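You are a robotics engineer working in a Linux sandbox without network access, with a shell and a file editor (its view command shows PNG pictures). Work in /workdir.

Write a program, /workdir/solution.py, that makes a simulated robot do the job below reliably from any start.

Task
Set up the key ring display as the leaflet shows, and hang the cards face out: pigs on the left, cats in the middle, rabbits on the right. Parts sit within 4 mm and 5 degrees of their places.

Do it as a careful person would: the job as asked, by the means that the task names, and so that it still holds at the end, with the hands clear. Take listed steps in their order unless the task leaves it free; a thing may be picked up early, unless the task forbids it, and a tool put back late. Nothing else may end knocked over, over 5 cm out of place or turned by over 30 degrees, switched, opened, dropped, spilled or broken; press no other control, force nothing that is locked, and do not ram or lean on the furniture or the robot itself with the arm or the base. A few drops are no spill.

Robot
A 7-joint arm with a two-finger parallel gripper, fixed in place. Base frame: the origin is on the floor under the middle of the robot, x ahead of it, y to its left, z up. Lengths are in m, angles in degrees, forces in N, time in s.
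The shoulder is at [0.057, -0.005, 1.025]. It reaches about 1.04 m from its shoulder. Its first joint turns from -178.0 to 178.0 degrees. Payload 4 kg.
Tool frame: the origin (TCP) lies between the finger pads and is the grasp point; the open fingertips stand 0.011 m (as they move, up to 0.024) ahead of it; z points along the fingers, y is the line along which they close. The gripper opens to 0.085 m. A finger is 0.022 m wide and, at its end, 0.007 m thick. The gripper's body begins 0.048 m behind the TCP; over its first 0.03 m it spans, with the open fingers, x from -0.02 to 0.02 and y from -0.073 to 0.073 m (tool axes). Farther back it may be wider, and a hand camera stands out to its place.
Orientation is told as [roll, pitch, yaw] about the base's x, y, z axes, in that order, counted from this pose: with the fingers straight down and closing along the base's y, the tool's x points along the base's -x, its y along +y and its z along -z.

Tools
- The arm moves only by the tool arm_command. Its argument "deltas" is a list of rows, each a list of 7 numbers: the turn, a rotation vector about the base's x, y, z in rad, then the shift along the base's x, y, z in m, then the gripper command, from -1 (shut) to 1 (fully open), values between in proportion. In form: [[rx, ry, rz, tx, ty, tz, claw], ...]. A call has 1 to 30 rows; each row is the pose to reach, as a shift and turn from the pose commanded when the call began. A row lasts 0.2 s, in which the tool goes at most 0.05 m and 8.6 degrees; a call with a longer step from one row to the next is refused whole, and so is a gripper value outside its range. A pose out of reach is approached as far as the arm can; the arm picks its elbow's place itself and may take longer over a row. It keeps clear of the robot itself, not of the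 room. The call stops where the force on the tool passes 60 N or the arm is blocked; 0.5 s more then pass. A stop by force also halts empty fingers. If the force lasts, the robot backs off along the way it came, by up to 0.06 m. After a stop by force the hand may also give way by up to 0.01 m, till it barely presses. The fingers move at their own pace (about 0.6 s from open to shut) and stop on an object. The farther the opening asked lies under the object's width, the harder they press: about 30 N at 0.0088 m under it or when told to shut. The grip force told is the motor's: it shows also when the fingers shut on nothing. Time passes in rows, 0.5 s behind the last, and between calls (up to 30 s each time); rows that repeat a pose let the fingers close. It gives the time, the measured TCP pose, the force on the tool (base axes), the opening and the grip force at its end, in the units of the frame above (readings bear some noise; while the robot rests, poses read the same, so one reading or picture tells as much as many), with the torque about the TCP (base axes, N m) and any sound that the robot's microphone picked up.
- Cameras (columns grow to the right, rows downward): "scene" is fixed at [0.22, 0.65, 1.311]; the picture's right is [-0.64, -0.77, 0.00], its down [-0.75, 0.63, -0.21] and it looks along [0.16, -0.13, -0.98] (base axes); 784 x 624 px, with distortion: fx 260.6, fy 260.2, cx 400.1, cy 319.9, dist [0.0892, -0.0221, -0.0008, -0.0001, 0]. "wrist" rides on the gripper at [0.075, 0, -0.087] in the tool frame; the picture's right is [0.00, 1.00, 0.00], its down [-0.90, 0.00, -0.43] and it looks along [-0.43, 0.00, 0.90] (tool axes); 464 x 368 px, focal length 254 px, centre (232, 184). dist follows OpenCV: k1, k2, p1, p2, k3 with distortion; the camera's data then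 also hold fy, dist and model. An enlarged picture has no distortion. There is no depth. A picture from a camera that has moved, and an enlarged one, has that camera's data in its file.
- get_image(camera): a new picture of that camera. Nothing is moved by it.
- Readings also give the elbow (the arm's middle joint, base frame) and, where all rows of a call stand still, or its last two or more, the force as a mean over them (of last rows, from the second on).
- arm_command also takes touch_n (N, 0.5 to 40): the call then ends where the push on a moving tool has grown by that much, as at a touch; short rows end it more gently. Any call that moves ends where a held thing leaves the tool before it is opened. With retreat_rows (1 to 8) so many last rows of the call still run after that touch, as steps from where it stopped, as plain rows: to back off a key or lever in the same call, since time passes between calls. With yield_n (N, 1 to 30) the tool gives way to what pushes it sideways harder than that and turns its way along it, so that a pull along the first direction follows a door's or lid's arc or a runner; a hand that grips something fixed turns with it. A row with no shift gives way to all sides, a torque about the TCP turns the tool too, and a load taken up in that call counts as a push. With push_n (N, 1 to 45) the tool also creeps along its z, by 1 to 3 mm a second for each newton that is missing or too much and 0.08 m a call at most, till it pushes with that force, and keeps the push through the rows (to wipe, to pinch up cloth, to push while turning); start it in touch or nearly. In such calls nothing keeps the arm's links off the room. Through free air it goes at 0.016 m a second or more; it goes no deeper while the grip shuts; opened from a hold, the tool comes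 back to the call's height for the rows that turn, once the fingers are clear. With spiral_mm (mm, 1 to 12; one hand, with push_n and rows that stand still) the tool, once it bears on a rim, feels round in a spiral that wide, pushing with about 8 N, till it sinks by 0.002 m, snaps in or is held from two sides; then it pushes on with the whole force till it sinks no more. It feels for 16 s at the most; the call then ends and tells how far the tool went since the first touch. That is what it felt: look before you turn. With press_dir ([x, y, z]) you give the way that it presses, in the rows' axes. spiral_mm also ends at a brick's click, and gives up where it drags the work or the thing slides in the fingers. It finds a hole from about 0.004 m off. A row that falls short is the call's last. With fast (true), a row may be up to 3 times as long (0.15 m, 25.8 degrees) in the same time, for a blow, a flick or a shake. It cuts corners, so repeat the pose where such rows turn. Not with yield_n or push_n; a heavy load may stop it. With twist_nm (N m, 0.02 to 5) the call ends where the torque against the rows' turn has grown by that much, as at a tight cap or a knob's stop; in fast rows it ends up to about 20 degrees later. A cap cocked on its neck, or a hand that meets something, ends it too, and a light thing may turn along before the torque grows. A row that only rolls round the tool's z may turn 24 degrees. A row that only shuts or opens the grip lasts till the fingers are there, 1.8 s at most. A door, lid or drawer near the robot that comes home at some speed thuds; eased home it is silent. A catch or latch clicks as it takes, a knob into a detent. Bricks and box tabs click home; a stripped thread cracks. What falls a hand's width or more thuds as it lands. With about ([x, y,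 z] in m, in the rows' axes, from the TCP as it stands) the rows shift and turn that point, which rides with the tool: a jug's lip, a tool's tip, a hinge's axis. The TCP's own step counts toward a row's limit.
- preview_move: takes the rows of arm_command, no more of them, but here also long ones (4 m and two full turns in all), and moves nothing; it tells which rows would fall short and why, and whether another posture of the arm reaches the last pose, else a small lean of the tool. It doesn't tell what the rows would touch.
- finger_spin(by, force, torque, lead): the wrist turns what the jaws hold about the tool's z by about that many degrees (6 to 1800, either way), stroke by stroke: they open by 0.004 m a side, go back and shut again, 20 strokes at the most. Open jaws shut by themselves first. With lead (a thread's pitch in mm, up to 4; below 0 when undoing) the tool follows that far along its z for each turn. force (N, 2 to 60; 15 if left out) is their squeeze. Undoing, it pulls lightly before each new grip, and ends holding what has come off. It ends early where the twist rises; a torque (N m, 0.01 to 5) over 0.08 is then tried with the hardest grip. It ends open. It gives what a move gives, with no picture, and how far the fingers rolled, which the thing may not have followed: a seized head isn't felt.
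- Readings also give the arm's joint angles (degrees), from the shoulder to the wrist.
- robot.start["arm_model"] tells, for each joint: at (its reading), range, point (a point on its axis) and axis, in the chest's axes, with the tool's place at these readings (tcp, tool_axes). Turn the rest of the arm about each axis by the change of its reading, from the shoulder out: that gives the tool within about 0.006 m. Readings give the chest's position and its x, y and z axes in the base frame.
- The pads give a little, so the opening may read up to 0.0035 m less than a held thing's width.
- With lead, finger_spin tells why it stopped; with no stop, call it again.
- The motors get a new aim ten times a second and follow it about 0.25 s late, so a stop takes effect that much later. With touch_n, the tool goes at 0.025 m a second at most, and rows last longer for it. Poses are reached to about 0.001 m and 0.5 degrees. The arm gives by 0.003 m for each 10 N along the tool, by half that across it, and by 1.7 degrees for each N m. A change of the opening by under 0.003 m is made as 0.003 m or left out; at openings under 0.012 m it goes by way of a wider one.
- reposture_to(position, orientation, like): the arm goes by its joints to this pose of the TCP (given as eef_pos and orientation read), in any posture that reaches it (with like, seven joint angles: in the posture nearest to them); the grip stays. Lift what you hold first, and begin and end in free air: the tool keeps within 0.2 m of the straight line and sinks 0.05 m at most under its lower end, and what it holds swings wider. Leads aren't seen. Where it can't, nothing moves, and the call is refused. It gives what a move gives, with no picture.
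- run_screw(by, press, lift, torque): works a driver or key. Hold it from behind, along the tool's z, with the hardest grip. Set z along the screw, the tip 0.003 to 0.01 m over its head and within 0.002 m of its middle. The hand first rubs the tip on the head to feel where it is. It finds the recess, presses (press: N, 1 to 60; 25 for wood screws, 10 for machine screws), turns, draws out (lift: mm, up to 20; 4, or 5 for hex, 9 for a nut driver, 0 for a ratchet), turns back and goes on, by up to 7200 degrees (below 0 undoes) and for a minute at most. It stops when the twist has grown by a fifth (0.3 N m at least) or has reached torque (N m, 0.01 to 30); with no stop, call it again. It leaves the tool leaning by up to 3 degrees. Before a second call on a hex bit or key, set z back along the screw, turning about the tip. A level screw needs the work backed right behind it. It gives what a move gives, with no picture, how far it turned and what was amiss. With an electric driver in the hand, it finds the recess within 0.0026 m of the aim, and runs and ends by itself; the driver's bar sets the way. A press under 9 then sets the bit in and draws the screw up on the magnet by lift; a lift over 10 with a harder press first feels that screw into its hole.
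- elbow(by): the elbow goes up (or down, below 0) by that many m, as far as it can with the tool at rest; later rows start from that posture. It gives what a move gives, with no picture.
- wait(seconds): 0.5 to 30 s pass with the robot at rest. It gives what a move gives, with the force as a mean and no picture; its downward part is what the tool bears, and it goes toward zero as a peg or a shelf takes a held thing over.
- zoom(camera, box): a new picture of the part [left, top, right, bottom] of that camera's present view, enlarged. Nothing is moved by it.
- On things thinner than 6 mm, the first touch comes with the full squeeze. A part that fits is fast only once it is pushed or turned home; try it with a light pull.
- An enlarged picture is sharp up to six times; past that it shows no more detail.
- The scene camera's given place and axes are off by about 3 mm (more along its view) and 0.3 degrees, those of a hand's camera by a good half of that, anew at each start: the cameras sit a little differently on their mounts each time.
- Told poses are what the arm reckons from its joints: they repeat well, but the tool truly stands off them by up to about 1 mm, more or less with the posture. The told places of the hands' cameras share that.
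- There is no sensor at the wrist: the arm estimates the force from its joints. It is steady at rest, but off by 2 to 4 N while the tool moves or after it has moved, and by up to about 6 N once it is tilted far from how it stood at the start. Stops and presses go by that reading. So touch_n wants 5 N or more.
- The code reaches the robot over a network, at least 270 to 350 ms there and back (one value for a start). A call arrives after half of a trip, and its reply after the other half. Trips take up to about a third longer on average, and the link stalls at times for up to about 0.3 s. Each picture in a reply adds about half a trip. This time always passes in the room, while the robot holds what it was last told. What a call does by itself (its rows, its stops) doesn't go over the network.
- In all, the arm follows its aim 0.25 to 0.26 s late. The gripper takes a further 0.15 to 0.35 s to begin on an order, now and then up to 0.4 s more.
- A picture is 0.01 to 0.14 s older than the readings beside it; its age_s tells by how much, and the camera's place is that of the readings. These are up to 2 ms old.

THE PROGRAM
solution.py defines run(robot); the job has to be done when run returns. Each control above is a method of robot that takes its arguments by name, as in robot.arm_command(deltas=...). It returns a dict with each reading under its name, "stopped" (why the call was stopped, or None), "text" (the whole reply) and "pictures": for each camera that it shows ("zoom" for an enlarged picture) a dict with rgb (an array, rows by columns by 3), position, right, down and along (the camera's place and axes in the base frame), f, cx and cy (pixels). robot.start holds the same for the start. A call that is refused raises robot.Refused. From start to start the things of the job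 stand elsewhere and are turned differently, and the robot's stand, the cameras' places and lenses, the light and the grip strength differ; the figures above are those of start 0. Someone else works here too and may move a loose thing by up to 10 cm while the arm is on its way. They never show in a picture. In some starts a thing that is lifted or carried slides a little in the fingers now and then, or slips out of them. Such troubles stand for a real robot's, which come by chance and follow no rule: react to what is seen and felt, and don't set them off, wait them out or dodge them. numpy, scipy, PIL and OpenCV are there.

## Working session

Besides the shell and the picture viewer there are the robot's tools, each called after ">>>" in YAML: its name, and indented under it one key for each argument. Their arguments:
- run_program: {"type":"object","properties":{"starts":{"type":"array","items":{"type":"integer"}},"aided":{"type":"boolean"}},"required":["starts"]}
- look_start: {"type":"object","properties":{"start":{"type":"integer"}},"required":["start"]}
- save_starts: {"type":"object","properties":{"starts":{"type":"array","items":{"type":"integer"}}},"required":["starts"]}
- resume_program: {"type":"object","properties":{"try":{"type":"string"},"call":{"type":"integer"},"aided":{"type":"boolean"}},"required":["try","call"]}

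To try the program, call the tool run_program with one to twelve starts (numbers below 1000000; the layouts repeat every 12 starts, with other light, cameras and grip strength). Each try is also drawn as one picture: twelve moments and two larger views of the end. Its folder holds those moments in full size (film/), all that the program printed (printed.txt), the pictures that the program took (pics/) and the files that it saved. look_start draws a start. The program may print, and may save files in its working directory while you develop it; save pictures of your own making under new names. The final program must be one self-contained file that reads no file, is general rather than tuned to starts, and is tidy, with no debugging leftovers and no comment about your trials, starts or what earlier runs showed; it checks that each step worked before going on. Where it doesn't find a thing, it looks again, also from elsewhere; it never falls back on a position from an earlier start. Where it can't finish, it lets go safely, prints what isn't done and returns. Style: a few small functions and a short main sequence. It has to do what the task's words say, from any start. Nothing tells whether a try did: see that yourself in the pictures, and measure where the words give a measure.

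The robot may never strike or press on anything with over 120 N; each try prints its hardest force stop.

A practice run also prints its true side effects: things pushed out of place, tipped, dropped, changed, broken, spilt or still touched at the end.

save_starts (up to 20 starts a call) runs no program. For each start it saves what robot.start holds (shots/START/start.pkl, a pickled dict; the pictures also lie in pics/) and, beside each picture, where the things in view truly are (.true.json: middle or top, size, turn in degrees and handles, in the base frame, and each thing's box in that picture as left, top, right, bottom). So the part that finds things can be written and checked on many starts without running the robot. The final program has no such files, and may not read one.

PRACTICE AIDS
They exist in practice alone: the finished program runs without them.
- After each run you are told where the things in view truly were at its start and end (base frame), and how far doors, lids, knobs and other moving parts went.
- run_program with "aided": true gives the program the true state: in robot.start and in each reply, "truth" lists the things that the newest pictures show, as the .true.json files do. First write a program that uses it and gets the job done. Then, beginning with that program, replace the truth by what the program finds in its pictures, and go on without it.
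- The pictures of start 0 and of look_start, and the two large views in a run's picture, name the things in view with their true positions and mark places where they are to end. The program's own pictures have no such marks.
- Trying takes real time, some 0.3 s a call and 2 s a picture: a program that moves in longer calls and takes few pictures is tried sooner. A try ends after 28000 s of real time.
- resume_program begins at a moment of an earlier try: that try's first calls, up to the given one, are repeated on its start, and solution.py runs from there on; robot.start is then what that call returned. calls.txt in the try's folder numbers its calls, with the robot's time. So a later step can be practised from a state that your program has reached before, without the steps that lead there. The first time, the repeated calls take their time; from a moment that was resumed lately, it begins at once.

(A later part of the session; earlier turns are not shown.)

```bash
cd /workdir && md5sum solution.py tmp/final_080.py && wc -l solution.py src/*.py
```

```text
44fee7066ec4ad2235f219a57c71a56f  solution.py
44fee7066ec4ad2235f219a57c71a56f  tmp/final_080.py
  2676 solution.py
   184 src/a_geometry.py
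   101 src/b_kinematics.py
   208 src/c_motion.py
   107 src/d_shapes.py
   147 src/e_kit.py
   313 src/f_vision.py
   227 src/g_bench.py
   114 src/h_camera.py
   378 src/i_plan.py
   408 src/j_look.py
   369 src/k_handle.py
   123 src/l_job.py
  5355 total
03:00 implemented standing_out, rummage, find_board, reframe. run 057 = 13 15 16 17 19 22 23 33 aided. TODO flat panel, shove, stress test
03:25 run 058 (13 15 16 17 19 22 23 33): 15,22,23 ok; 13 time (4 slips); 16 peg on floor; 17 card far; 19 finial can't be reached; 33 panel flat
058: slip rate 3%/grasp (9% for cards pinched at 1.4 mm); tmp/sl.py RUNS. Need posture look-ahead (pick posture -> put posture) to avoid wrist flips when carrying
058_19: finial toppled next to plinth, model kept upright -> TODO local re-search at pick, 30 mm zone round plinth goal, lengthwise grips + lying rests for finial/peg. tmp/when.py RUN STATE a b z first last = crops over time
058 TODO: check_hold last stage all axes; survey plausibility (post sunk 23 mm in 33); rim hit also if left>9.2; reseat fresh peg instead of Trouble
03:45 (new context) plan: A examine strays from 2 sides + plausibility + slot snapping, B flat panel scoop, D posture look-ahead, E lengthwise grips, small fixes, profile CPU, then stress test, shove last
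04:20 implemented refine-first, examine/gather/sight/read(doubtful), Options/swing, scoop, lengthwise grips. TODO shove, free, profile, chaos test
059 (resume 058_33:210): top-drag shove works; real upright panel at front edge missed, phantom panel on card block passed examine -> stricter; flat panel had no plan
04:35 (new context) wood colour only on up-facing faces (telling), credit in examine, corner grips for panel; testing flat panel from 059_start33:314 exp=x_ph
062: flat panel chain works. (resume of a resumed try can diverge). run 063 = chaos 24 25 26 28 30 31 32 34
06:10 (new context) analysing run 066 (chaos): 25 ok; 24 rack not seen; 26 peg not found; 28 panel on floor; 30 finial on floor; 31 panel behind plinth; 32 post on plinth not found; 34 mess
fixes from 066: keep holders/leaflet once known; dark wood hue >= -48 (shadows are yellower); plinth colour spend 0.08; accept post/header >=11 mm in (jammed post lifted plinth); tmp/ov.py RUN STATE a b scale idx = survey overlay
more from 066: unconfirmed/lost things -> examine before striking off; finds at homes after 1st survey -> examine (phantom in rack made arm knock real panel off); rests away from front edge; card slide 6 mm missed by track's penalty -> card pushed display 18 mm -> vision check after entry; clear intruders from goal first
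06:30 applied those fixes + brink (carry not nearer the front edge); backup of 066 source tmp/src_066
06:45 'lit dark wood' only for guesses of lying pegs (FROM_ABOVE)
06:35 run 068 = normal aided 35..44
```

```bash
cd /workdir && cat src/k_handle.py
```

```text
# ---------------------------------------------------------------- handling

GOOD_ENOUGH = 5.0
LIGHT_SQUEEZE = 2.2 * MM
LOOSE = 2 * MM
DROP = 3.5 * MM
MISSES = np.array([0, -1.3, 1.3, -0.5, -2.6, 2.6]) * MM


class Handler:
    """Picks things up and puts them in their places."""

    def __init__(self, eyes):
        self.eyes, self.arm, self.camera, self.bench = eyes, eyes.arm, eyes.camera, eyes.bench
        self.width, self.flaw, self.misses = OPEN, 0, {}

    def plan_pick(self, things, goals):
        """The thing, grip, tool pose and posture with which one of the things gets to a goal best, and whether it
        gets there in one go; or None."""
        best = (np.inf, None)
        for with_rests in (False, True):
            for thing in things:
                ways = options(self.bench, self.camera, thing, place_of(self.bench, thing), GRIPS[thing.kind], False)
                if ways.costs.min() < best[0]:
                    between = rests(self.bench, thing) if with_rests else []
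                    _, onward, postures, direct = stages(self.bench, self.camera, thing, goals, between)
                    costs, tools, joints = ways.best(postures, with_rests)
                    k = (costs + onward).argmin()
                    plan = thing, GRIPS[thing.kind][k], tools[k], joints[k], direct[k]
                    best = min(best, (costs[k] + onward[k], plan), key=itemgetter(0))
            if best[0] < GOOD_ENOUGH:
                break
        return best[1]

    def plan_put(self, goals, rests_only):
        """The best place to go on to with the held thing as it sits in the fingers, and the tool pose there."""
        thing, grip = self.arm.held, Grip(inv(self.arm.hold), self.width, 0)
        for with_rests in (False, True):
            between = rests(self.bench, thing) if with_rests else []
            ways = [options(self.bench, self.camera, thing, replace(place, drop=DROP), [grip], True) for place in goals + between]
            costs, tools, _ = zip(*[way.best(self.arm.joints, with_rests) for way in ways])
            costs = np.ravel(costs) + np.minimum(stages(self.bench, self.camera, thing, goals, between)[0], 50)
            costs[:len(goals)] += np.inf if rests_only else 0
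            if costs.min() < GOOD_ENOUGH:
                break
        if np.isinf(costs.min()):
            raise Trouble(f"there is no place for the {thing.kind.shape.name} as it is held")
        return (goals + between)[costs.argmin()], tools[costs.argmin()][0]

    def pick(self, thing, grip, tool, posture):
        """Take a thing and lift it out. Nothing is taken where a close look shows that the grip won't do."""
        arm, bench = self.arm, self.bench
        (back,), (lifted,) = hand_way(place_of(bench, thing), tool[None])
        arm.fingers(grip.width + PLAY)
        arm.travel(back[-1], bench.obstacles(), [tool, lifted[-1]], posture)
        relative, views = inv(thing.pose) @ tool, []
        for mm in (0.7, 0.5) if self.eyes.check_store(thing) else (3, 1):
            moved = self.eyes.sight(thing, views, mm)
            place, planned, tool = place_of(bench, thing), tool, thing.pose @ relative
            if moved > 8 * MM or np.isinf(hand_costs(bench, thing, place, tool[None], [grip.width], False)[0]):
                bench.failures.append(planned)
                return
            tool = shift(-Z * min(self.misses.get(thing, 0), 3) * 0.6 * MM) @ tool
            arm.go(tool @ at(z=-28))
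        if grip.width + PLAY > OPEN:
            tool = self.scoop(thing.pose, grip.width, tool)
        if not (arm.feel(tool, tool[:3, 2], 4 * MM) or apart(arm.tool, tool)[0] < 3 * MM) or not self.grasp(thing, grip):
            self.misses[thing] = self.misses.get(thing, 0) + 1
            self.withdraw(thing.kind)
            raise Trouble(f"the {thing.kind.shape.name} could not be taken")
        if arm.line(shift(place.out * (place.depth + HANDLING[thing.kind].lift * MM)) @ arm.tool, 8 * MM):
            raise Trouble(f"the {thing.kind.shape.name} did not come out")
        self.eyes.check_hold()

    def scoop(self, T, width, tool):
        """Get the fingers round a board at T that is nearly as wide as they open: lean the hand so that one finger
        goes down first, push the board flush with it, and let the other down. Gives the tool pose for the grip then."""
        inward, up = T[:3, 2] * np.copysign(1, T[2, 2]), T[:3, 1] * -np.sign(T[:3, 1] @ tool[:3, 2])
        edge = facing(up, np.cross(inward, up), origin(T) - inward * width / 2)
        poses = [edge @ at(y=over, z=height) @ turn(X, lean) @ inv(edge) @ tool
                 for over, height, lean in ((-3, 20, 7), (-3, 7, 7), (2.5, 7, 7), (4, 7, 0), (4.3, 0, 0))]
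        self.arm.go(poses[0])
        self.arm.follow(np.concatenate([straight(A, B, 2 * MM, 1) for A, B in zip(poses, poses[1:])]), touch_n=10)
        return poses[-1]

    def grasp(self, thing, grip):
        """Close the fingers on a thing. Gives whether they hold it."""
        self.width, self.flaw = grip.width, grip.flaw
        self.arm.fingers(grip.width - HANDLING[thing.kind].squeeze * MM)
        if -4 * MM < self.arm.width - grip.width < 2.5 * MM and self.arm.reply["gripper_force"] > 2:
            seen = inv(self.arm.tool) @ Place(thing.kind, thing.pose).turned_like(self.arm.tool @ inv(grip.pose))
            thing.pose = self.arm.tool @ nudged(inv(grip.pose), step_between(inv(grip.pose), seen) * [0, 1, 0, 1, 0, 1])
            self.arm.gripped = self.arm.width
            self.arm.take(thing)
        return self.arm.held is thing

    def withdraw(self, kind, *first):
        """Go on through any poses given, let go, and draw the hand back, all without a pause."""
        arm, last = self.arm, first[-1] if first else self.arm.tool
        poses = np.array([*first, last, last, last, *straight(last, last @ at(z=-HANDLING[kind].back), 8 * MM)])
        arm.held = None
        arm.rows(step_between(arm.tool, poses), np.where(np.arange(len(poses)) > len(first), self.width + PLAY, arm.asked))

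    def tool_at(self, place, gap):
        """The tool pose with which the held thing is out of the mouth of a place by gap."""
        return shift((place.depth + gap) * place.out) @ place.turned_like(self.arm.tool @ self.arm.hold) @ inv(self.arm.hold)

    def short_of(self, place):
        """How far the held thing still has to go into a place."""
        return (origin(self.arm.tool @ self.arm.hold) - origin(place.pose)) @ place.out

    def lower(self, place, aside):
        """Bring the held thing into a place, feeling its way. Gives whether it got there, or so deep into a socket that
        it will sink there by itself."""
        legs = [(-5 * MM, MM)] * (place.depth > 0.012) + [(4 * MM - place.depth, 4 * MM)] * (not 0 < place.depth <= 0.012)
        legs += [(-place.depth - HANDLING[place.kind].press * MM, MM)]
        all(self.arm.feel(shift(aside) @ self.tool_at(place, gap), -place.out, 1.2 * pace) for gap, pace in legs)
        deep = place.depth - 0.011 if place.out[2] > 0.9 else 0
        return self.short_of(place) < (max(min(0.45 * place.depth, 5 * MM), deep) if place.mouths else 0.01)

    def slide(self, place, aside):
        """Let the held panel down its grooves, with a light grip that keeps it from jamming. Gives whether it got so
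        near its seat that it will sink there by itself."""
        entered = self.arm.feel(shift(aside) @ self.tool_at(place, -14 * MM), -place.out, 1.8 * MM)
        if self.eyes.check_hold() < 3 * MM and entered:
            self.arm.fingers(self.width - 3 * MM)
            self.arm.feel(shift(aside) @ self.tool_at(place, -place.depth - 3 * MM), -place.out, 3 * MM, 9)
        return self.short_of(place) < 0.02

    def leant_on(self, place, stood):
        """How far the display has been pushed back from where a place stood. It gives way before the arm feels it."""
        self.eyes.follow_place(place)
        FITLOG(None, 'push left %.1f yield %.1f' % (self.short_of(place) / MM, (stood - origin(place.pose)) @ place.out / MM), *[0] * 5)
        return (stood - origin(place.pose)) @ place.out

    def on_rim(self, place, stood):
        """Whether the held peg has stayed out of its hole."""
        return self.leant_on(place, stood) > 1.1 * MM or self.short_of(place) > 9.2 * MM

    def thread(self, place, aside):
        """Start the held card on its peg, and bring it on if neither gives way. Gives whether it got there."""
        followed = replace(place)
        self.eyes.follow_place(followed)
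        self.arm.line(shift(aside) @ self.tool_at(place, -5 * MM), 1.5 * MM, touch_n=12)
        return (self.leant_on(followed, origin(followed.pose)) < 2 * MM and self.eyes.check_hold() < 3 * MM
                and self.lower(place, aside))

    def wiggle(self, place):
        """Circle with the held peg against the rim of its hole, widest the way that the camera judges worst."""
        closing, share = self.arm.tool[:3, 1], np.linspace([0], [1], 17)[1:]
        circles = 2.4 * np.sin(4 * np.pi * share) * unit(np.cross(closing, place.out)) + np.cos(4 * np.pi * share) * closing
        self.arm.follow(shift(np.sin(np.pi * share) ** 0.5 * circles * MM) @ self.arm.tool)

    def push(self, place, aside):
        """Start the held peg in its hole; one that is held well, with a light grip that lets it turn into line.
        Gives whether it has gone in."""
        started = shift(aside) @ self.tool_at(place, -4 * MM)
        if not self.flaw:
            self.arm.fingers(self.width - LIGHT_SQUEEZE)
        self.eyes.follow_place(place)
        stood = origin(place.pose)
        self.arm.line(started, 2 * MM, touch_n=12)
        if self.on_rim(place, stood):
            self.wiggle(place)
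            return not self.on_rim(place, stood)
        return True

    def way_home(self, place, tool, left):
        """Tool poses that push a peg on by what is left of its way, and a little more."""
        return straight(tool, shift(-(left + MM) * place.out) @ tool, 2.5 * MM)

    def reseat(self, step):
        """Take a peg that has worked loose by its tip, raise that into line with the hole, and push it home again."""
        arm, peg, place = self.arm, self.bench.placed[step], located(self.bench, step)
        costs, tools, _ = options(self.bench, self.camera, peg, place, GRIPS[PEG], True).best()
        if np.isinf(costs.min()):
            raise Trouble("a loose peg can't be reached")
        self.width, relative = GRIPS[PEG][costs.argmin()].width, inv(place.pose) @ tools[costs.argmin()]
        arm.fingers(self.width + PLAY)
        arm.travel(place.pose @ relative @ at(z=-40), self.eyes.obstacles(), [place.pose @ relative])
        self.eyes.follow_place(place)
        if (out := self.eyes.gauge(peg, place)) is None:
            return
        arm.go(shift(origin(peg.pose @ at(z=25)) - origin(place.pose @ at(z=25))) @ place.pose @ relative, 8 * MM)
        arm.fingers(self.width - LIGHT_SQUEEZE)
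        in_line = place.pose @ at(y=-1, z=out / MM) @ relative
        self.withdraw(PEG, *straight(arm.tool, in_line, 2.5 * MM), *self.way_home(place, in_line, out))
        peg.pose = place.rest

    def firm_pegs(self):
        """Push home the pegs that two looks show to be well out, the worst first: one that has just been seen so,
        and those under cards, which creep out while the display is leant on. Gives whether there were any."""
        placed = self.bench.placed
        suspects = [step for step, part in placed.items()
                    if step.kind is PEG and apart(part.pose, located(self.bench, step).rest)[0] > LOOSE]
        first = self.eyes.looseness(suspects + [step.mouths[0][0] for step in placed if step.kind in CARDS])
        second = self.eyes.looseness([step for step in first if first[step] > LOOSE])
        loose = [step for step in second if first[step] + second[step] > 2 * LOOSE]
        for step in sorted(loose, key=lambda step: -first[step] - second[step]):
            self.reseat(step)
        return bool(loose)

    def pat(self, step):
        """Turn a card square on its peg, with a fingertip on either side of the peg."""
        arm, card, place = self.arm, self.bench.placed[step], located(self.bench, step)
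        costs, tools, _ = options(self.bench, self.camera, card, place, PATS, False).best()
        if np.isfinite(costs.min()):
            relative = inv(place.pose) @ tools[costs.argmin()]
            arm.fingers(PATS[0].width)
            arm.travel(place.pose @ relative @ at(z=-40), self.eyes.obstacles(), [place.pose @ relative])
            self.eyes.twists([step])
            tool = pose(place.pose[:3, :3], origin(card.pose @ at(z=26.3)) - 26.3 * MM * place.pose[:3, 2]) @ relative
            arm.follow(np.concatenate([straight(arm.tool, tool, 4 * MM), [tool, tool], straight(tool, tool @ at(z=-40), 8 * MM)]))

    def square_cards(self):
        """Turn the cards that hang askew to the front, and look at them again."""
        steps = [step for step in STEPS if step.kind in CARDS]
        for _ in range(3):
            if steps:
                self.eyes.face_display()
                steps = [step for step, twist in self.eyes.twists(steps).items() if twist > 3]
            for step in steps:
                self.pat(step)

    def insert(self, place, miss):
        """Try to bring the held thing into a place and let it go there, aiming so far to the side that the camera
        judges worst. Gives whether it went in."""
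        aside = miss * unit(np.cross(self.arm.tool[:3, 1], place.out) + 0.25 * rng.normal(size=3))
        aside -= (aside @ place.out) * place.out
        if place.mouths:
            self.arm.go(shift(aside) @ self.tool_at(place, 9 * MM))
            self.eyes.check_hold()
            self.arm.go(shift(aside) @ self.tool_at(place, 4 * MM))
        firm, pushed = self.arm.asked, place.kind is PEG and place.drawn in STEPS
        enter = {PEG: self.push, PANEL: self.slide, **dict.fromkeys(CARDS, self.thread)} if place.drawn in STEPS else {}
        if enter.get(place.kind, self.lower)(place, aside):
            self.withdraw(place.kind, *self.way_home(place, self.arm.tool, self.short_of(place)) if pushed else [])
        elif self.arm.asked != firm:
            self.arm.fingers(firm)
        return not self.arm.held

    def put(self, place, tool):
        """Set the held thing into a place. It stays in the hand where it has slid so that the way has to be planned anew."""
        arm, thing, hold = self.arm, self.arm.held, self.arm.hold
        (back,), (lifted,) = hand_way(place, tool[None])
        arm.travel(lifted[-1], self.eyes.obstacles(), [tool, back[-1]])
        if self.eyes.check_hold() > 4 * MM:
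            return
        for miss in MISSES[:HANDLING[thing.kind].tries if place.mouths else 1]:
            self.eyes.check_mouths(place)
            if self.insert(place, miss):
                break
            arm.line(self.tool_at(place, HANDLING[thing.kind].lift * MM), 5 * MM)
            if thing.kind in MARKS and apart(arm.hold, hold)[1] > 7:
                raise Trouble(f"the {thing.kind.shape.name} has turned in the fingers")
        else:
            raise Trouble(f"the {thing.kind.shape.name} did not go in")
        self.eyes.check_seat(thing, place)

    @contextmanager
    def trying(self, tool):
        """Note the tool pose of a step that fails, so that another one is preferred from then on."""
        try:
            yield
        except Trouble as trouble:
            self.bench.failures += [tool] * (not isinstance(trouble, Slipped))
            raise

    def bring(self, things, goals, to_last_rest=False):
        """Take one of the things to one of the goals, by way of rests if need be, or only to where it can go on from
        in one go. A doubtful thing does not go into the display. Gives the thing, or None if none can be gripped."""
        arm = self.arm
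        for turn_number in range(14):
            if arm.held:
                things = [arm.held]
                place, tool = self.plan_put(goals, to_last_rest or arm.held.doubtful and goals[0].drawn in STEPS)
                with self.trying(tool):
                    self.put(place, tool)
                if place in goals and not arm.held:
                    return things[0]
                continue
            for thing in things:
                if thing.doubtful:
                    self.eyes.read(thing)
            plan = self.plan_pick(things, goals)
            if not plan:
                return None
            thing, grip, tool, posture, direct = plan
            if direct and to_last_rest:
                return thing
            with self.trying(tool):
                self.pick(thing, grip, tool, posture)
            self.bench.failures += [tool] * (turn_number > 4)
        raise Trouble(f"the {things[0].kind.shape.name} does not get to its place")

    def park(self, thing, shunned=NO_BOXES):
        """Put a thing out of the way. Gives whether that could be done."""
        places = rests(self.bench, thing, shunned)
        return bool(places and self.bring([thing], places))

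    def set_down(self, thing):
        """Lower the held thing onto the freest spot of the board, however it sits in the fingers, and let go."""
        arm, bench = self.arm, self.bench
        tools = products(bench.frame @ SPOTS[::2], SPINS[::3], facing(-Z, X))
        tools = shift(Z * (bench.frame[2, 3] - apply(tools[0] @ arm.boxes(), CORNERS)[..., 2].min())) @ tools
        worth = clearance(tools[:, None] @ arm.boxes(), bench.boxes(thing), 0.06) - 0.02 * efforts(tools[:, None])[1].min(1)
        worth -= 0.1 * norm(origin(tools) - origin(bench.frame), axis=1)
        for tool in tools[np.argsort(-worth)[:8]]:
            if arm.reach(shift(0.05 * Z) @ tool, self.eyes.obstacles(), [tool]):
                arm.feel(shift(-0.03 * Z) @ tool, -Z, 3 * MM)
                self.withdraw(thing.kind)
                bench.things.remove(thing)
                return

    def shove(self, thing, shunned=NO_BOXES):
        """Push a thing into the open with the shut fingertips. Gives whether there is a way."""
        arm, (worth, way) = self.arm, max((best_shove(self.bench, thing, shunned) for _ in range(6)), key=itemgetter(0))
        if np.isinf(worth) or place_of(self.bench, thing).mouths:
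            return False
        above, first, last, away = way
        arm.fingers(0)
        arm.travel(above, self.bench.obstacles(), way[1:])
        with self.trying(first):
            arm.feel(first, first[:3, 2], 3 * MM, 5)
            arm.feel(shift(origin(last) - origin(first)) @ arm.tool, unit(origin(last) - origin(first)), 4 * MM, 10)
            thing.pose = shift((origin(arm.tool) - origin(first)) * [1, 1, 0]) @ thing.pose
            arm.line(arm.tool @ inv(last) @ away, 10 * MM)
            if not self.eyes.examine(thing):
                raise Trouble(f"the {thing.kind.shape.name} has gone astray")
        return True

    def free(self, things, goal):
        """Move away a loose neighbour that keeps the hand from these things or from their goal, or else shove one of them."""
        bench, bodies = self.bench, np.concatenate([all_boxes(things), goal.pose @ goal.kind.shape.boxes])
        zones = shift(np.array([origin(thing.pose) for thing in (*things, goal)])) @ box(160, 160, 400)
        others = [other for other in bench.loose(GRIPS) if other not in things and clearance(other.boxes[None], zones)[0] < 0]
        others.sort(key=lambda other: clearance(other.boxes[None], bodies, 0.1)[0])
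        everything, bench.things = bench.things, [thing for thing in bench.things if thing not in others]
        culprits = others if others and self.plan_pick(things, [goal]) else []
        bench.things = everything
        nearest = sorted(things, key=lambda thing: apart(thing.pose, goal.pose)[0])
        if not (any(self.park(other, zones) for other in culprits) or any(map(self.shove, culprits + nearest))):
            raise Trouble(f"the {things[0].kind.shape.name} can't be reached")

    def fetch(self, things, step, to_last_rest=False):
        """Bring one of the things to a step's place, and clear the way if need be. Gives that thing."""
        for _ in range(6):
            things, goal = [thing for thing in things if thing in self.bench.things], located(self.bench, step)
            if not things:
                raise Trouble(f"a {step.kind.shape.name} is not to be seen")
            if brought := self.bring(things, [goal], to_last_rest):
                return brought
            self.free(things, goal)
        raise Trouble(f"the {step.kind.shape.name} can't be reached")

    def lay_out_cards(self):
        """Turn the stray cards so that each can be hung in one go: once cards hang, work on the bench loosens their pegs."""
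        for step in FIRST_CARDS:
            for card in self.bench.loose([step.kind]):
                if not place_of(self.bench, card).mouths:
                    self.fetch([card], step, to_last_rest=True)

    def carry_out(self, step):
        """Do one step of the leaflet."""
        if step is FIRST_CARDS[0]:
            self.lay_out_cards()
        self.bench.placed[step] = self.fetch(self.bench.loose([step.kind]), step)
```

```bash
cd /workdir && cat src/l_job.py; cat tmp/t080.txt | cut -c1-900; cat tmp/chk3.py
```

```text
# ---------------------------------------------------------------- setting the plinth

WALL = 29.3 * MM
WALL_GRIPS = products(at(np.array([-110, 110]), 42.8), facing(-Z, X), HALF_TURNS[::3], shift(-Z * fingertip(WALL)))


def plinth_goal(bench):
    """Between the holders, facing the robot, where the hand gets at the display from the front and from above."""
    return bench.frame @ at(0, origin(inv(bench.frame) @ shift(SHOULDER))[1] / MM + 545, 15)


def drag_ways(bench, count=600):
    """Ways to slide the plinth to its goal, the best first: four poses each, and the loose things that are in the way."""
    plinth = bench.one(PLINTH)
    start = level(plinth.pose)
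    whole = step_between(start, plinth_goal(bench)) * [0, 0, 1, 1, 1, 0]
    knots = whole * np.sort(np.append(rng.uniform(0, 1, (count, 2)), [[0, 1]] * count, 1))[..., None]
    knots[:, 1:3] += rng.normal(size=(count, 2, 6)) * rng.uniform(0, 1, (count, 1, 1)) * [0, 0, 0.5, 0.06, 0.08, 0]
    ways = nudged(start, np.linspace(knots[:, :-1], knots[:, 1:], 20, axis=2).reshape(count, -1, 6))
    bodies, others = ways @ PLINTH.shape.boxes[0], [thing for thing in bench.things if thing is not plinth]
    room = np.array([clearance(bodies, thing.boxes) for thing in others]).T
    hit = room < np.array([min(0.012, clearance(bodies[:1, :1], thing.boxes)[0] - MM) for thing in others])
    cost = np.abs(np.diff(knots, axis=1)).sum(1) @ [0, 0, 0.3, 1, 1, 0] + 8 * (0.03 - np.maximum(room, 0.012)).sum(1)
    cost += hit @ [1 if thing.kind in GRIPS else 100 for thing in others]
    overhang = np.abs(origin(inv(bench.frame) @ ways)[..., 1])
    cost += 100 * (overhang.max(1) > np.maximum(overhang[:, 0] + MM, 0.14))
    return [(nudged(start, knots[k]), list(itertools.compress(others, hit[k]))) for k in np.argsort(cost) if cost[k] < 100]


def drag_plan(bench):
    """The best way for the plinth that the arm can follow: its poses, the grip, and what has to be cleared away first."""
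    for knots, in_the_way in drag_ways(bench):
        way = np.concatenate([knots[:1]] + [straight(A, B, 8 * MM, 3) for A, B in zip(knots, knots[1:])])
        tools = way[None, ::3] @ WALL_GRIPS[:, None]
        room = clearance((tools[:, :, None] @ hand_boxes(WALL + 0.012)).reshape(len(tools), -1, 4, 4),
                         bench.boxes(bench.one(PLINTH), *in_the_way))
        cost = efforts(tools)[1].min(1) + np.where(room > 4 * MM, 30 * (0.03 - room), np.inf)
        if cost.min() < 3:
            return way, WALL_GRIPS[cost.argmin()], in_the_way
    raise Trouble("there is no way for the plinth")


def drag(hands, way, grip):
    """Slide the plinth along a way by the back wall of one of its sockets."""
    arm, eyes, plinth = hands.arm, hands.eyes, hands.bench.one(PLINTH)
    arm.fingers(WALL + 0.012)
    arm.travel(way[0] @ grip @ at(z=-70), eyes.obstacles(), way[::6] @ grip)
    eyes.sight(plinth, [], 3)
    if apart(plinth.pose, way[0])[0] > 8 * MM:
        return
    tools = level(plinth.pose) @ inv(way[0]) @ way @ grip
    arm.go(tools[0] @ at(z=-25))
    hands.width = WALL + 5 * MM
    if arm.feel(tools[0], -Z, 4 * MM) and hands.grasp(plinth, Grip(grip, WALL, 0)):
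        arm.follow(tools[1:], touch_n=20)
    hands.withdraw(PLINTH)
    eyes.inspect(plinth, 8)


def set_plinth(hands):
    """Slide the bare plinth to where the display is to stand."""
    bench = hands.bench
    for _ in range(8):
        distance, angle = apart(level(bench.one(PLINTH).pose), plinth_goal(bench))
        if distance < 0.012 and angle < 4:
            return
        way, grip, in_the_way = drag_plan(bench)
        zone = np.concatenate([way[::4] @ box(310, 145, 60), [way[-1] @ box(340, (-100, 90), 60)]])
        if not in_the_way:
            drag(hands, way, grip)
        elif not any(clear_away(thing, zone) for clear_away in (hands.park, hands.shove) for thing in in_the_way):
            raise Trouble("the plinth's way can't be cleared")
    raise Trouble("the plinth does not get to its place")


# ---------------------------------------------------------------- the job

PATIENCE = 9    # rounds of work without a further step done, after which the job is given up


def back_off(hands):
    """After a trouble: take the hand into free air, put down what it holds, and forget what has been lost."""
    arm, bench = hands.arm, hands.bench
    for put_down in (hands.park, hands.set_down, hands.set_down):
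        with suppress(Trouble, arm.robot.Refused):
            bench.things = [thing for thing in bench.things if not thing.lost]
            if (outside := arm.clear_of(arm.tool, hands.eyes.obstacles())) is not arm.tool:
                arm.line(outside, 4 * MM, touch_n=15)
            if arm.held:
                put_down(arm.held)


def undone(bench):
    return [step for step in STEPS if step not in bench.placed]


def work(hands):
    """Look the bench over and do the steps that are left. Gives whether that look showed the display complete."""
    hands.eyes.look_over()
    if not hands.firm_pegs() and not undone(hands.bench):
        hands.square_cards()
        return True
    if len(hands.bench.placed) == 1:
        set_plinth(hands)
    for step in undone(hands.bench):
        hands.carry_out(step)
        hands.firm_pegs()
    return False


def run(robot):
    hands, most, patience = Handler(Lookout(Arm(robot))), 0, PATIENCE
    while patience:
        try:
            if work(hands):
                print("The display is set up.")
                return
        except (Trouble, robot.Refused, ValueError) as trouble:
            print(f"Trouble with {len(hands.bench.placed)} of {len(STEPS)} parts in place: {trouble}")
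            back_off(hands)
        patience = PATIENCE if len(hands.bench.placed) > most else patience - 1
        most = max(most, len(hands.bench.placed))
    print("Not done:", ", ".join(step.kind.shape.name for step in undone(hands.bench)) or "the last check of the display")
308: plinth .332 .503 .764 -47 post .415 .431 .866 133 post .267 .592 .866 -47 panel .341 .512 .905 -47 peg .367 .452 .85 0 pig .279 .538 .821 -49 peg .325 .497 .85 0 cat .318 .491 .905 -48 peg .367 .452 .934 0 rabbit .359 .444 .905 -49 panel .341 .512 .821 -47 peg .325 .497 .934 0 pig .275 .535 .905 -48 peg .283 .543 .934 0 cat .32 .492 .821 -48 peg .283 .543 .85 0
309: plinth .271 .566 .764 -46 post .204 .654 .866 -46 post .356 .495 .866 134 panel .28 .575 .905 -46 peg .222 .604 .934 0 pig .214 .597 .905 -47 peg .264 .56 .934 0 cat .258 .553 .821 -47 peg .307 .515 .934 0 rabbit .3 .507 .905 -44 panel .28 .574 .821 -46 peg .222 .604 .85 0 pig .217 .599 .821 -46 peg .308 .515 .85 0 cat .256 .552 .905 -44 peg .265 .56 .85 0
310: plinth .371 .458 .764 -45 post .303 .545 .866 -45 post .457 .389 .866 135 panel .38 .467 .905 -45 peg .409 .408 .934 0 pig .314 .49 .821 -45 peg .407 .408 .849 0 cat .358 .445 .821 -46 peg .365 .452 .934 0 rabbit .402 .401 .906 -45 panel .38 .468 .821 -45 peg .32 .496 .849 0 pig .313 .487 .905 -46 peg .321 .495 .934 0 cat .357 .445 .905 -46 peg .364 .452 .849 0
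311: plinth .317 .501 .764 -43 post .407 .436 .866 137 post .243 .587 .866 -43 panel .323 .513 .905 -43 peg .357 .454 .85 0 pig .261 .532 .821 -42 peg .311 .495 .85 0 cat .303 .491 .905 -43 peg .354 .456 .934 0 rabbit .347 .448 .905 -41 panel .325 .511 .821 -43 peg .262 .537 .933 0 pig .258 .532 .904 -43 peg .309 .497 .934 0 cat .307 .491 .821 -41 peg .265 .537 .85 0
312: plinth .31 .516 .764 -44 post .24 .602 .866 -44 post .397 .448 .866 136 panel .319 .524 .905 -44 peg .349 .466 .934 0 pig .254 .547 .821 -45 peg .349 .466 .85 0 cat .298 .504 .905 -45 peg .304 .51 .934 0 rabbit .344 .46 .821 -45 panel .319 .525 .821 -44 peg .259 .551 .933 0 pig .252 .544 .905 -43 peg .259 .552 .849 0 cat .299 .503 .821 -44 peg .305 .509 .85 0
313: plinth .363 .475 .764 -47 post .297 .564 .866 -47 post .447 .404 .866 133 panel .371 .484 .905 -47 peg .399 .424 .934 0 pig .307 .507 .821 -46 peg .314 .515 .934 0 cat .349 .462 .821 -46 peg .356 .47 .934 0 rabbit .39 .417 .821 -47 panel .372 .484 .821 -47 peg .398 .424 .849 0 pig .306 .508 .905 -46 peg .313 .514 .849 0 cat .348 .462 .905 -46 peg .356 .469 .849 0
314: plinth .33 .517 .764 -45 post .26 .603 .866 -44 post .418 .447 .866 135 panel .341 .523 .905 -45 peg .326 .508 .934 0 pig .273 .545 .82 -45 peg .369 .466 .85 0 cat .319 .501 .906 -44 peg .37 .465 .934 0 rabbit .363 .456 .905 -41 panel .339 .525 .821 -45 peg .279 .552 .849 0 pig .274 .543 .905 -44 peg .324 .508 .849 0 cat .318 .503 .82 -44 peg .282 .552 .934 0
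315: plinth .283 .564 .764 -48 post .219 .654 .866 -48 post .366 .489 .866 132 panel .293 .57 .905 -48 peg .277 .556 .934 0 pig .226 .596 .82 -49 peg .319 .51 .934 0 cat .268 .548 .905 -49 peg .234 .603 .849 0 rabbit .31 .504 .821 -48 panel .292 .572 .821 -48 peg .276 .557 .849 0 pig .228 .597 .905 -48 peg .236 .603 .934 0 cat .269 .55 .821 -47 peg .318 .511 .849 0
import sys,re,numpy as np
exec(open('/workdir/tmp/chk.py').read().split('for line')[0])
for line in sys.stdin:
    name,rest=line.split(':',1)
    rows=[(k,np.array([float(a),float(b),float(c)])*1000,float(t)) for k,a,b,c,t in re.findall(r'(\w+) ([-\d.]+) ([-\d.]+) ([-\d.]+) ([-\d.]+)',rest)]
    _,p,yaw=rows[0]; c,s=np.cos(np.radians(yaw)),np.sin(np.radians(yaw)); R=np.array([[c,-s,0],[s,c,0],[0,0,1]])
    D=[(k,'U' if q[2]>880 else 'L',min(((q-p)@R-np.array(n) for n in NOM[k]),key=np.linalg.norm)) for k,q,t in rows[1:]]
    print(name,[(k+u,d.round(1).tolist(),round(float(np.linalg.norm(d)),1)) for k,u,d in sorted(D,key=lambda r:-np.linalg.norm(r[2]))[:4]])
```

```bash
cd /workdir && sed -n 1,175p src/i_plan.py
```

```text
# ---------------------------------------------------------------- places

@dataclass(eq=False)
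class Place:
    """A pose for a part: the way out of it, how deep the part is in, the mouths (holder, point) it goes into, how it
    sags once let go, and how far it may drop. As drawn, it is told in the axes of its base, and a holder is the place
    of an earlier part."""
    kind: Kind
    pose: np.ndarray
    out: np.ndarray = field(default_factory=Z.copy)
    depth: float = 0.0
    mouths: list = field(default_factory=list)
    base: Kind = PLINTH
    drawn: "Place" = None
    risk: float = 0.0
    sag: np.ndarray = field(default_factory=EYE.copy)
    drop: float = 0.0

    @property
    def rest(self):
        return self.pose @ self.sag

    def points(self):
        return np.array([origin(holder.pose @ shift(point)) for holder, point in self.mouths])

    def way(self, *gaps):
        """Poses of the part when it is out of the mouth by these gaps."""
        return shift((self.depth + np.array(gaps))[:, None] * self.out) @ self.pose

    def turned_like(self, T):
        """Of the poses that are the same as this one, the nearest to T."""
        poses = self.pose @ self.kind.same
        return poses[apart(poses, T)[1].argmin()]

    def has(self, thing, roughly=False):
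        """Whether a thing is in this place. A card that hangs askew is, since it can be turned on its peg."""
        distance, angle = (8 * MM, 15) if roughly else (8 * MM, 40) if self.kind in CARDS else (5 * MM, 9)
        off, askew = apart(self.rest @ self.kind.same, thing.pose)
        return thing.kind is self.kind and ((off < distance) & (askew < angle + 7.5 * (len(self.kind.same) > 1))).any()


def sagging(out=0.0, aside=0.0):
    """How a peg lies in its hole: the lower the more mm it is out, and so many degrees aside."""
    return at(y=-0.4, z=-13) @ turn(X, 6 + 1.35 * out + (out / 3.6) ** 7) @ turn(Y, aside) @ at(z=13 + out)


def leaflet_steps():
    """The parts' places on the plinth in the leaflet's order; a mouth names the step that set its holder."""
    steps = [Place(PLINTH, EYE)]
    posts = [Place(POST, at(s * 110, 12.5, 102) @ turn(Z, 90 + 90 * s), Z, 24 * MM, [(steps[0], (s * 110, 12.5, 15))])
             for s in (-1, 1)]
    grooves = [(post, (s * 103, 12.5, 213)) for s, post in zip((-1, 1), posts)]
    panels = [Place(PANEL, at(0, 12.5, foot + 42), Z, (213 - foot) * MM, grooves) for foot in (15, 99)]
    steps += [*posts, *panels, Place(HEADER, at(0, 12.5, 209), Z, 30 * MM, grooves)]
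    steps += [Place(FINIAL, at(s * 114.5, 12.5, 225.8), Z, 8.2 * MM, [(post, (s * 114.5, 12.5, 213))])
              for s, post in zip((-1, 1), posts)]
    for panel, height in zip(panels, (85, 169)):
        holes = at(np.array(COLUMNS), 5, height) @ turn(X, 78)
        pegs = [Place(PEG, hole @ at(z=13), hole[:3, 2], 12 * MM, [(panel, origin(hole) / MM)], sag=sagging()) for hole in holes]
        tips = [peg.rest @ at(z=25) @ turn(X, -4.7) for peg in pegs]
        steps += pegs + [Place(kind, shift(origin(tip @ at(z=-20.5))) @ turn(X, 3) @ at(z=-26.3), tip[:3, 2], 22.3 * MM,
                               [(peg, origin(tip) / MM)], sag=at(z=-1)) for kind, peg, tip in zip(CARDS, pegs, tips)]
    return steps


def slots(kind):
    """The places for a kind of part in its holder. A board is hard to get back in, or else stands there on end."""
    holder, poses, depth = SLOTS[kind]
    top = origin(holder.shape.boxes[0])[2] * 2
    return [Place(kind, T, Z, depth * MM, [(Place(holder, EYE), (origin(T) * [1, 1, 0] + top * Z) / MM)], holder,
                  risk=0.3 if holder is not RACK else 3 if T[2, 2] > 0.9 else 1.5) for T in poses]


SPOTS = products(at(x=np.arange(-400, 401, 25)), at(y=np.arange(-130, 131, 26)))
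SPARE_SPOTS = np.concatenate([at(488, np.arange(-100, 231, 26), -9),
                              products(at(x=[-375, -275, 275, 375]), at(y=[210, 225], z=-9))])
STEPS = leaflet_steps()
FIRST_CARDS = [step for step in STEPS if step.kind in CARDS][:len(CARDS)]
STORES = [place for kind in SLOTS for place in slots(kind)]


def located(bench, drawn):
    """A drawn place as its base now stands, moved to where its mouths have been seen."""
    base = level(bench.one(drawn.base).pose)
    place = replace(drawn, pose=base @ drawn.pose, out=base[:3, :3] @ drawn.out, mouths=[], drawn=drawn)
    holders = [bench.placed.get(earlier) if earlier.mouths else bench.one(earlier.kind) for earlier, _ in drawn.mouths]
    if holders and None not in holders:
        points = np.array([point for _, point in drawn.mouths]) * MM
        place.mouths = [(holder, origin(inv(earlier.rest) @ shift(point)))
                        for holder, (earlier, _), point in zip(holders, drawn.mouths, points)]
        seen, points = place.points(), apply(base, points)
        twist = turn(Z, heading(seen[-1] - seen[0]) - heading(points[-1] - points[0]))
        place.pose = shift(seen.mean(0)) @ twist @ shift(-points.mean(0)) @ place.pose
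    return place


def places_for(bench, kind, drawn):
    return [located(bench, place) for place in drawn if place.kind is kind and bench.all(place.base)]


def place_of(bench, thing):
    """Where a thing is, and how it comes out of there."""
    for place in places_for(bench, thing.kind, STEPS[1:] + STORES):
        sunk = (origin(thing.pose) - origin(place.pose)) @ place.out
        if -0.01 < sunk < place.depth and any(Place(thing.kind, shift(sunk * place.out) @ place.pose @ T).has(thing, True)
                                              for T in thing.kind.alike):
            upright = thing.pose[:3, :3] @ np.round(place.out @ thing.pose[:3, :3])
            return replace(place, pose=thing.pose, out=upright if place.out[2] > 0.9 else place.out, depth=place.depth - sunk)
    lifts = np.arange(25) * 0.01
    clear = clearance(shift(lifts[:, None] * Z)[:, None] @ thing.boxes, bench.boxes(thing)) > -3 * MM
    return Place(thing.kind, thing.pose, depth=lifts[clear.argmax()])


def topples(kind, T):
    """Whether a thing that is let go on the board at this pose falls over: a card that leans back sinks onto its back."""
    return kind in CARDS and -0.9 < T[2, 1] < -0.2


def landing(kind, T, share=1.0):
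    """Where a thing that is let go on the board comes to lie, or is after that share of its way there."""
    if not topples(kind, T):
        return T
    foot = T @ at(z=-38 * np.sign(T[2, 2]))
    return nudged(foot, share * step_between(foot, facing(np.cross(Z, T[:3, 0]), T[:3, 0], origin(foot)))) @ inv(foot) @ T


def rests(bench, thing, shunned=NO_BOXES):
    """Free places where a thing can be put down for a while: in its holder, on the board, or else beside the board."""
    failed = [shift(origin(tool)) @ box(40, 40, (-100, 0)) for tool in bench.failures[-2:]]
    shunned = np.concatenate([shunned, failed or NO_BOXES])
    kind, others = thing.kind, np.concatenate([bench.boxes(thing), shunned])
    places = [place for place in places_for(bench, kind, STORES * (kind not in CARDS))
              if clearance(place.pose @ kind.shape.boxes[None],
                           np.concatenate([bench.boxes(thing, place.mouths[0][0]), shunned]))[0] > 4 * MM]
    spots = bench.frame @ np.concatenate([SPOTS, SPARE_SPOTS])
    for (lie, risk), yaw in itertools.product(RESTING[kind], range(0, 360, 90)):
        lie = shift(-Z * lowest(kind.shape, lie)) @ turn(Z, yaw) @ lie
        bodies = (spots @ landing(kind, lie))[:, None] @ kind.shape.boxes
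        on_board, on_bench = (within(bench.frame @ area, apply(bodies[:, 0], CORNERS)).all(1)
                              for area in (box(870, 320, 2000), box(1064, (-160, 290), 2000)))
        room = clearance(bodies, others, 0.06) * (on_board | on_bench & (clearance(bodies, bench.ground()[:1]) > 6 * MM))
        worth = room + (room > 0.012) + on_board / 2 - 0.1 * np.abs(norm((origin(spots) - SHOULDER)[:, :2], axis=1) - 0.5)
        worth += 0.3 * np.minimum(origin(inv(bench.frame) @ spots)[:, 1] + 0.08, 0)
        places += [Place(kind, spots[k] @ lie, risk=risk + 3 * ~on_board[k]) for k in [worth.argmax()] if room[k] > 0.012]
    return places


# ---------------------------------------------------------------- grips

PLAY = 7 * MM
REGRIP = 1.0


@dataclass(eq=False)
class Grip:
    """A tool pose in a part's axes, the part's width between the fingers, and how poor a hold that is."""
    pose: np.ndarray
    width: float
    flaw: float


def grips(kind, width, closing, pinches, bite, flaw=0.0, lever=0.0, step=15, past=None):
    """Grips across a part from all round the closing axis, with the fingertips bite mm past each pinch point, or
    with their leading corner past mm behind the part's xz plane. A pinch far off the middle is poorer by lever."""
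    across = facing(np.roll(closing, 1), np.roll(closing, 2)) @ HALF_TURNS[[0] if len(kind.same) > 1 else [0, 3]]
    found = []
    for pinch, way in itertools.product(pinches, products(turn(closing, np.arange(0.0, 360, step)), across)):
        T = at(*pinch) @ way @ shift(Z * (bite * MM - fingertip(width * MM)))
        if past is not None:
            T = at(y=np.sign(way[1, 2] + 1e-6) * (past - 11 * abs(way[1, 0]))) @ T
        found.append(T)
    room = clearance(np.array(found)[:, None] @ hand_boxes(width * MM)[4:], kind.shape.boxes)
    return [Grip(T, width * MM, flaw + lever * norm(origin(T @ shift(Z * 0.012)))) for T, free in zip(found, room) if free > 0]
```

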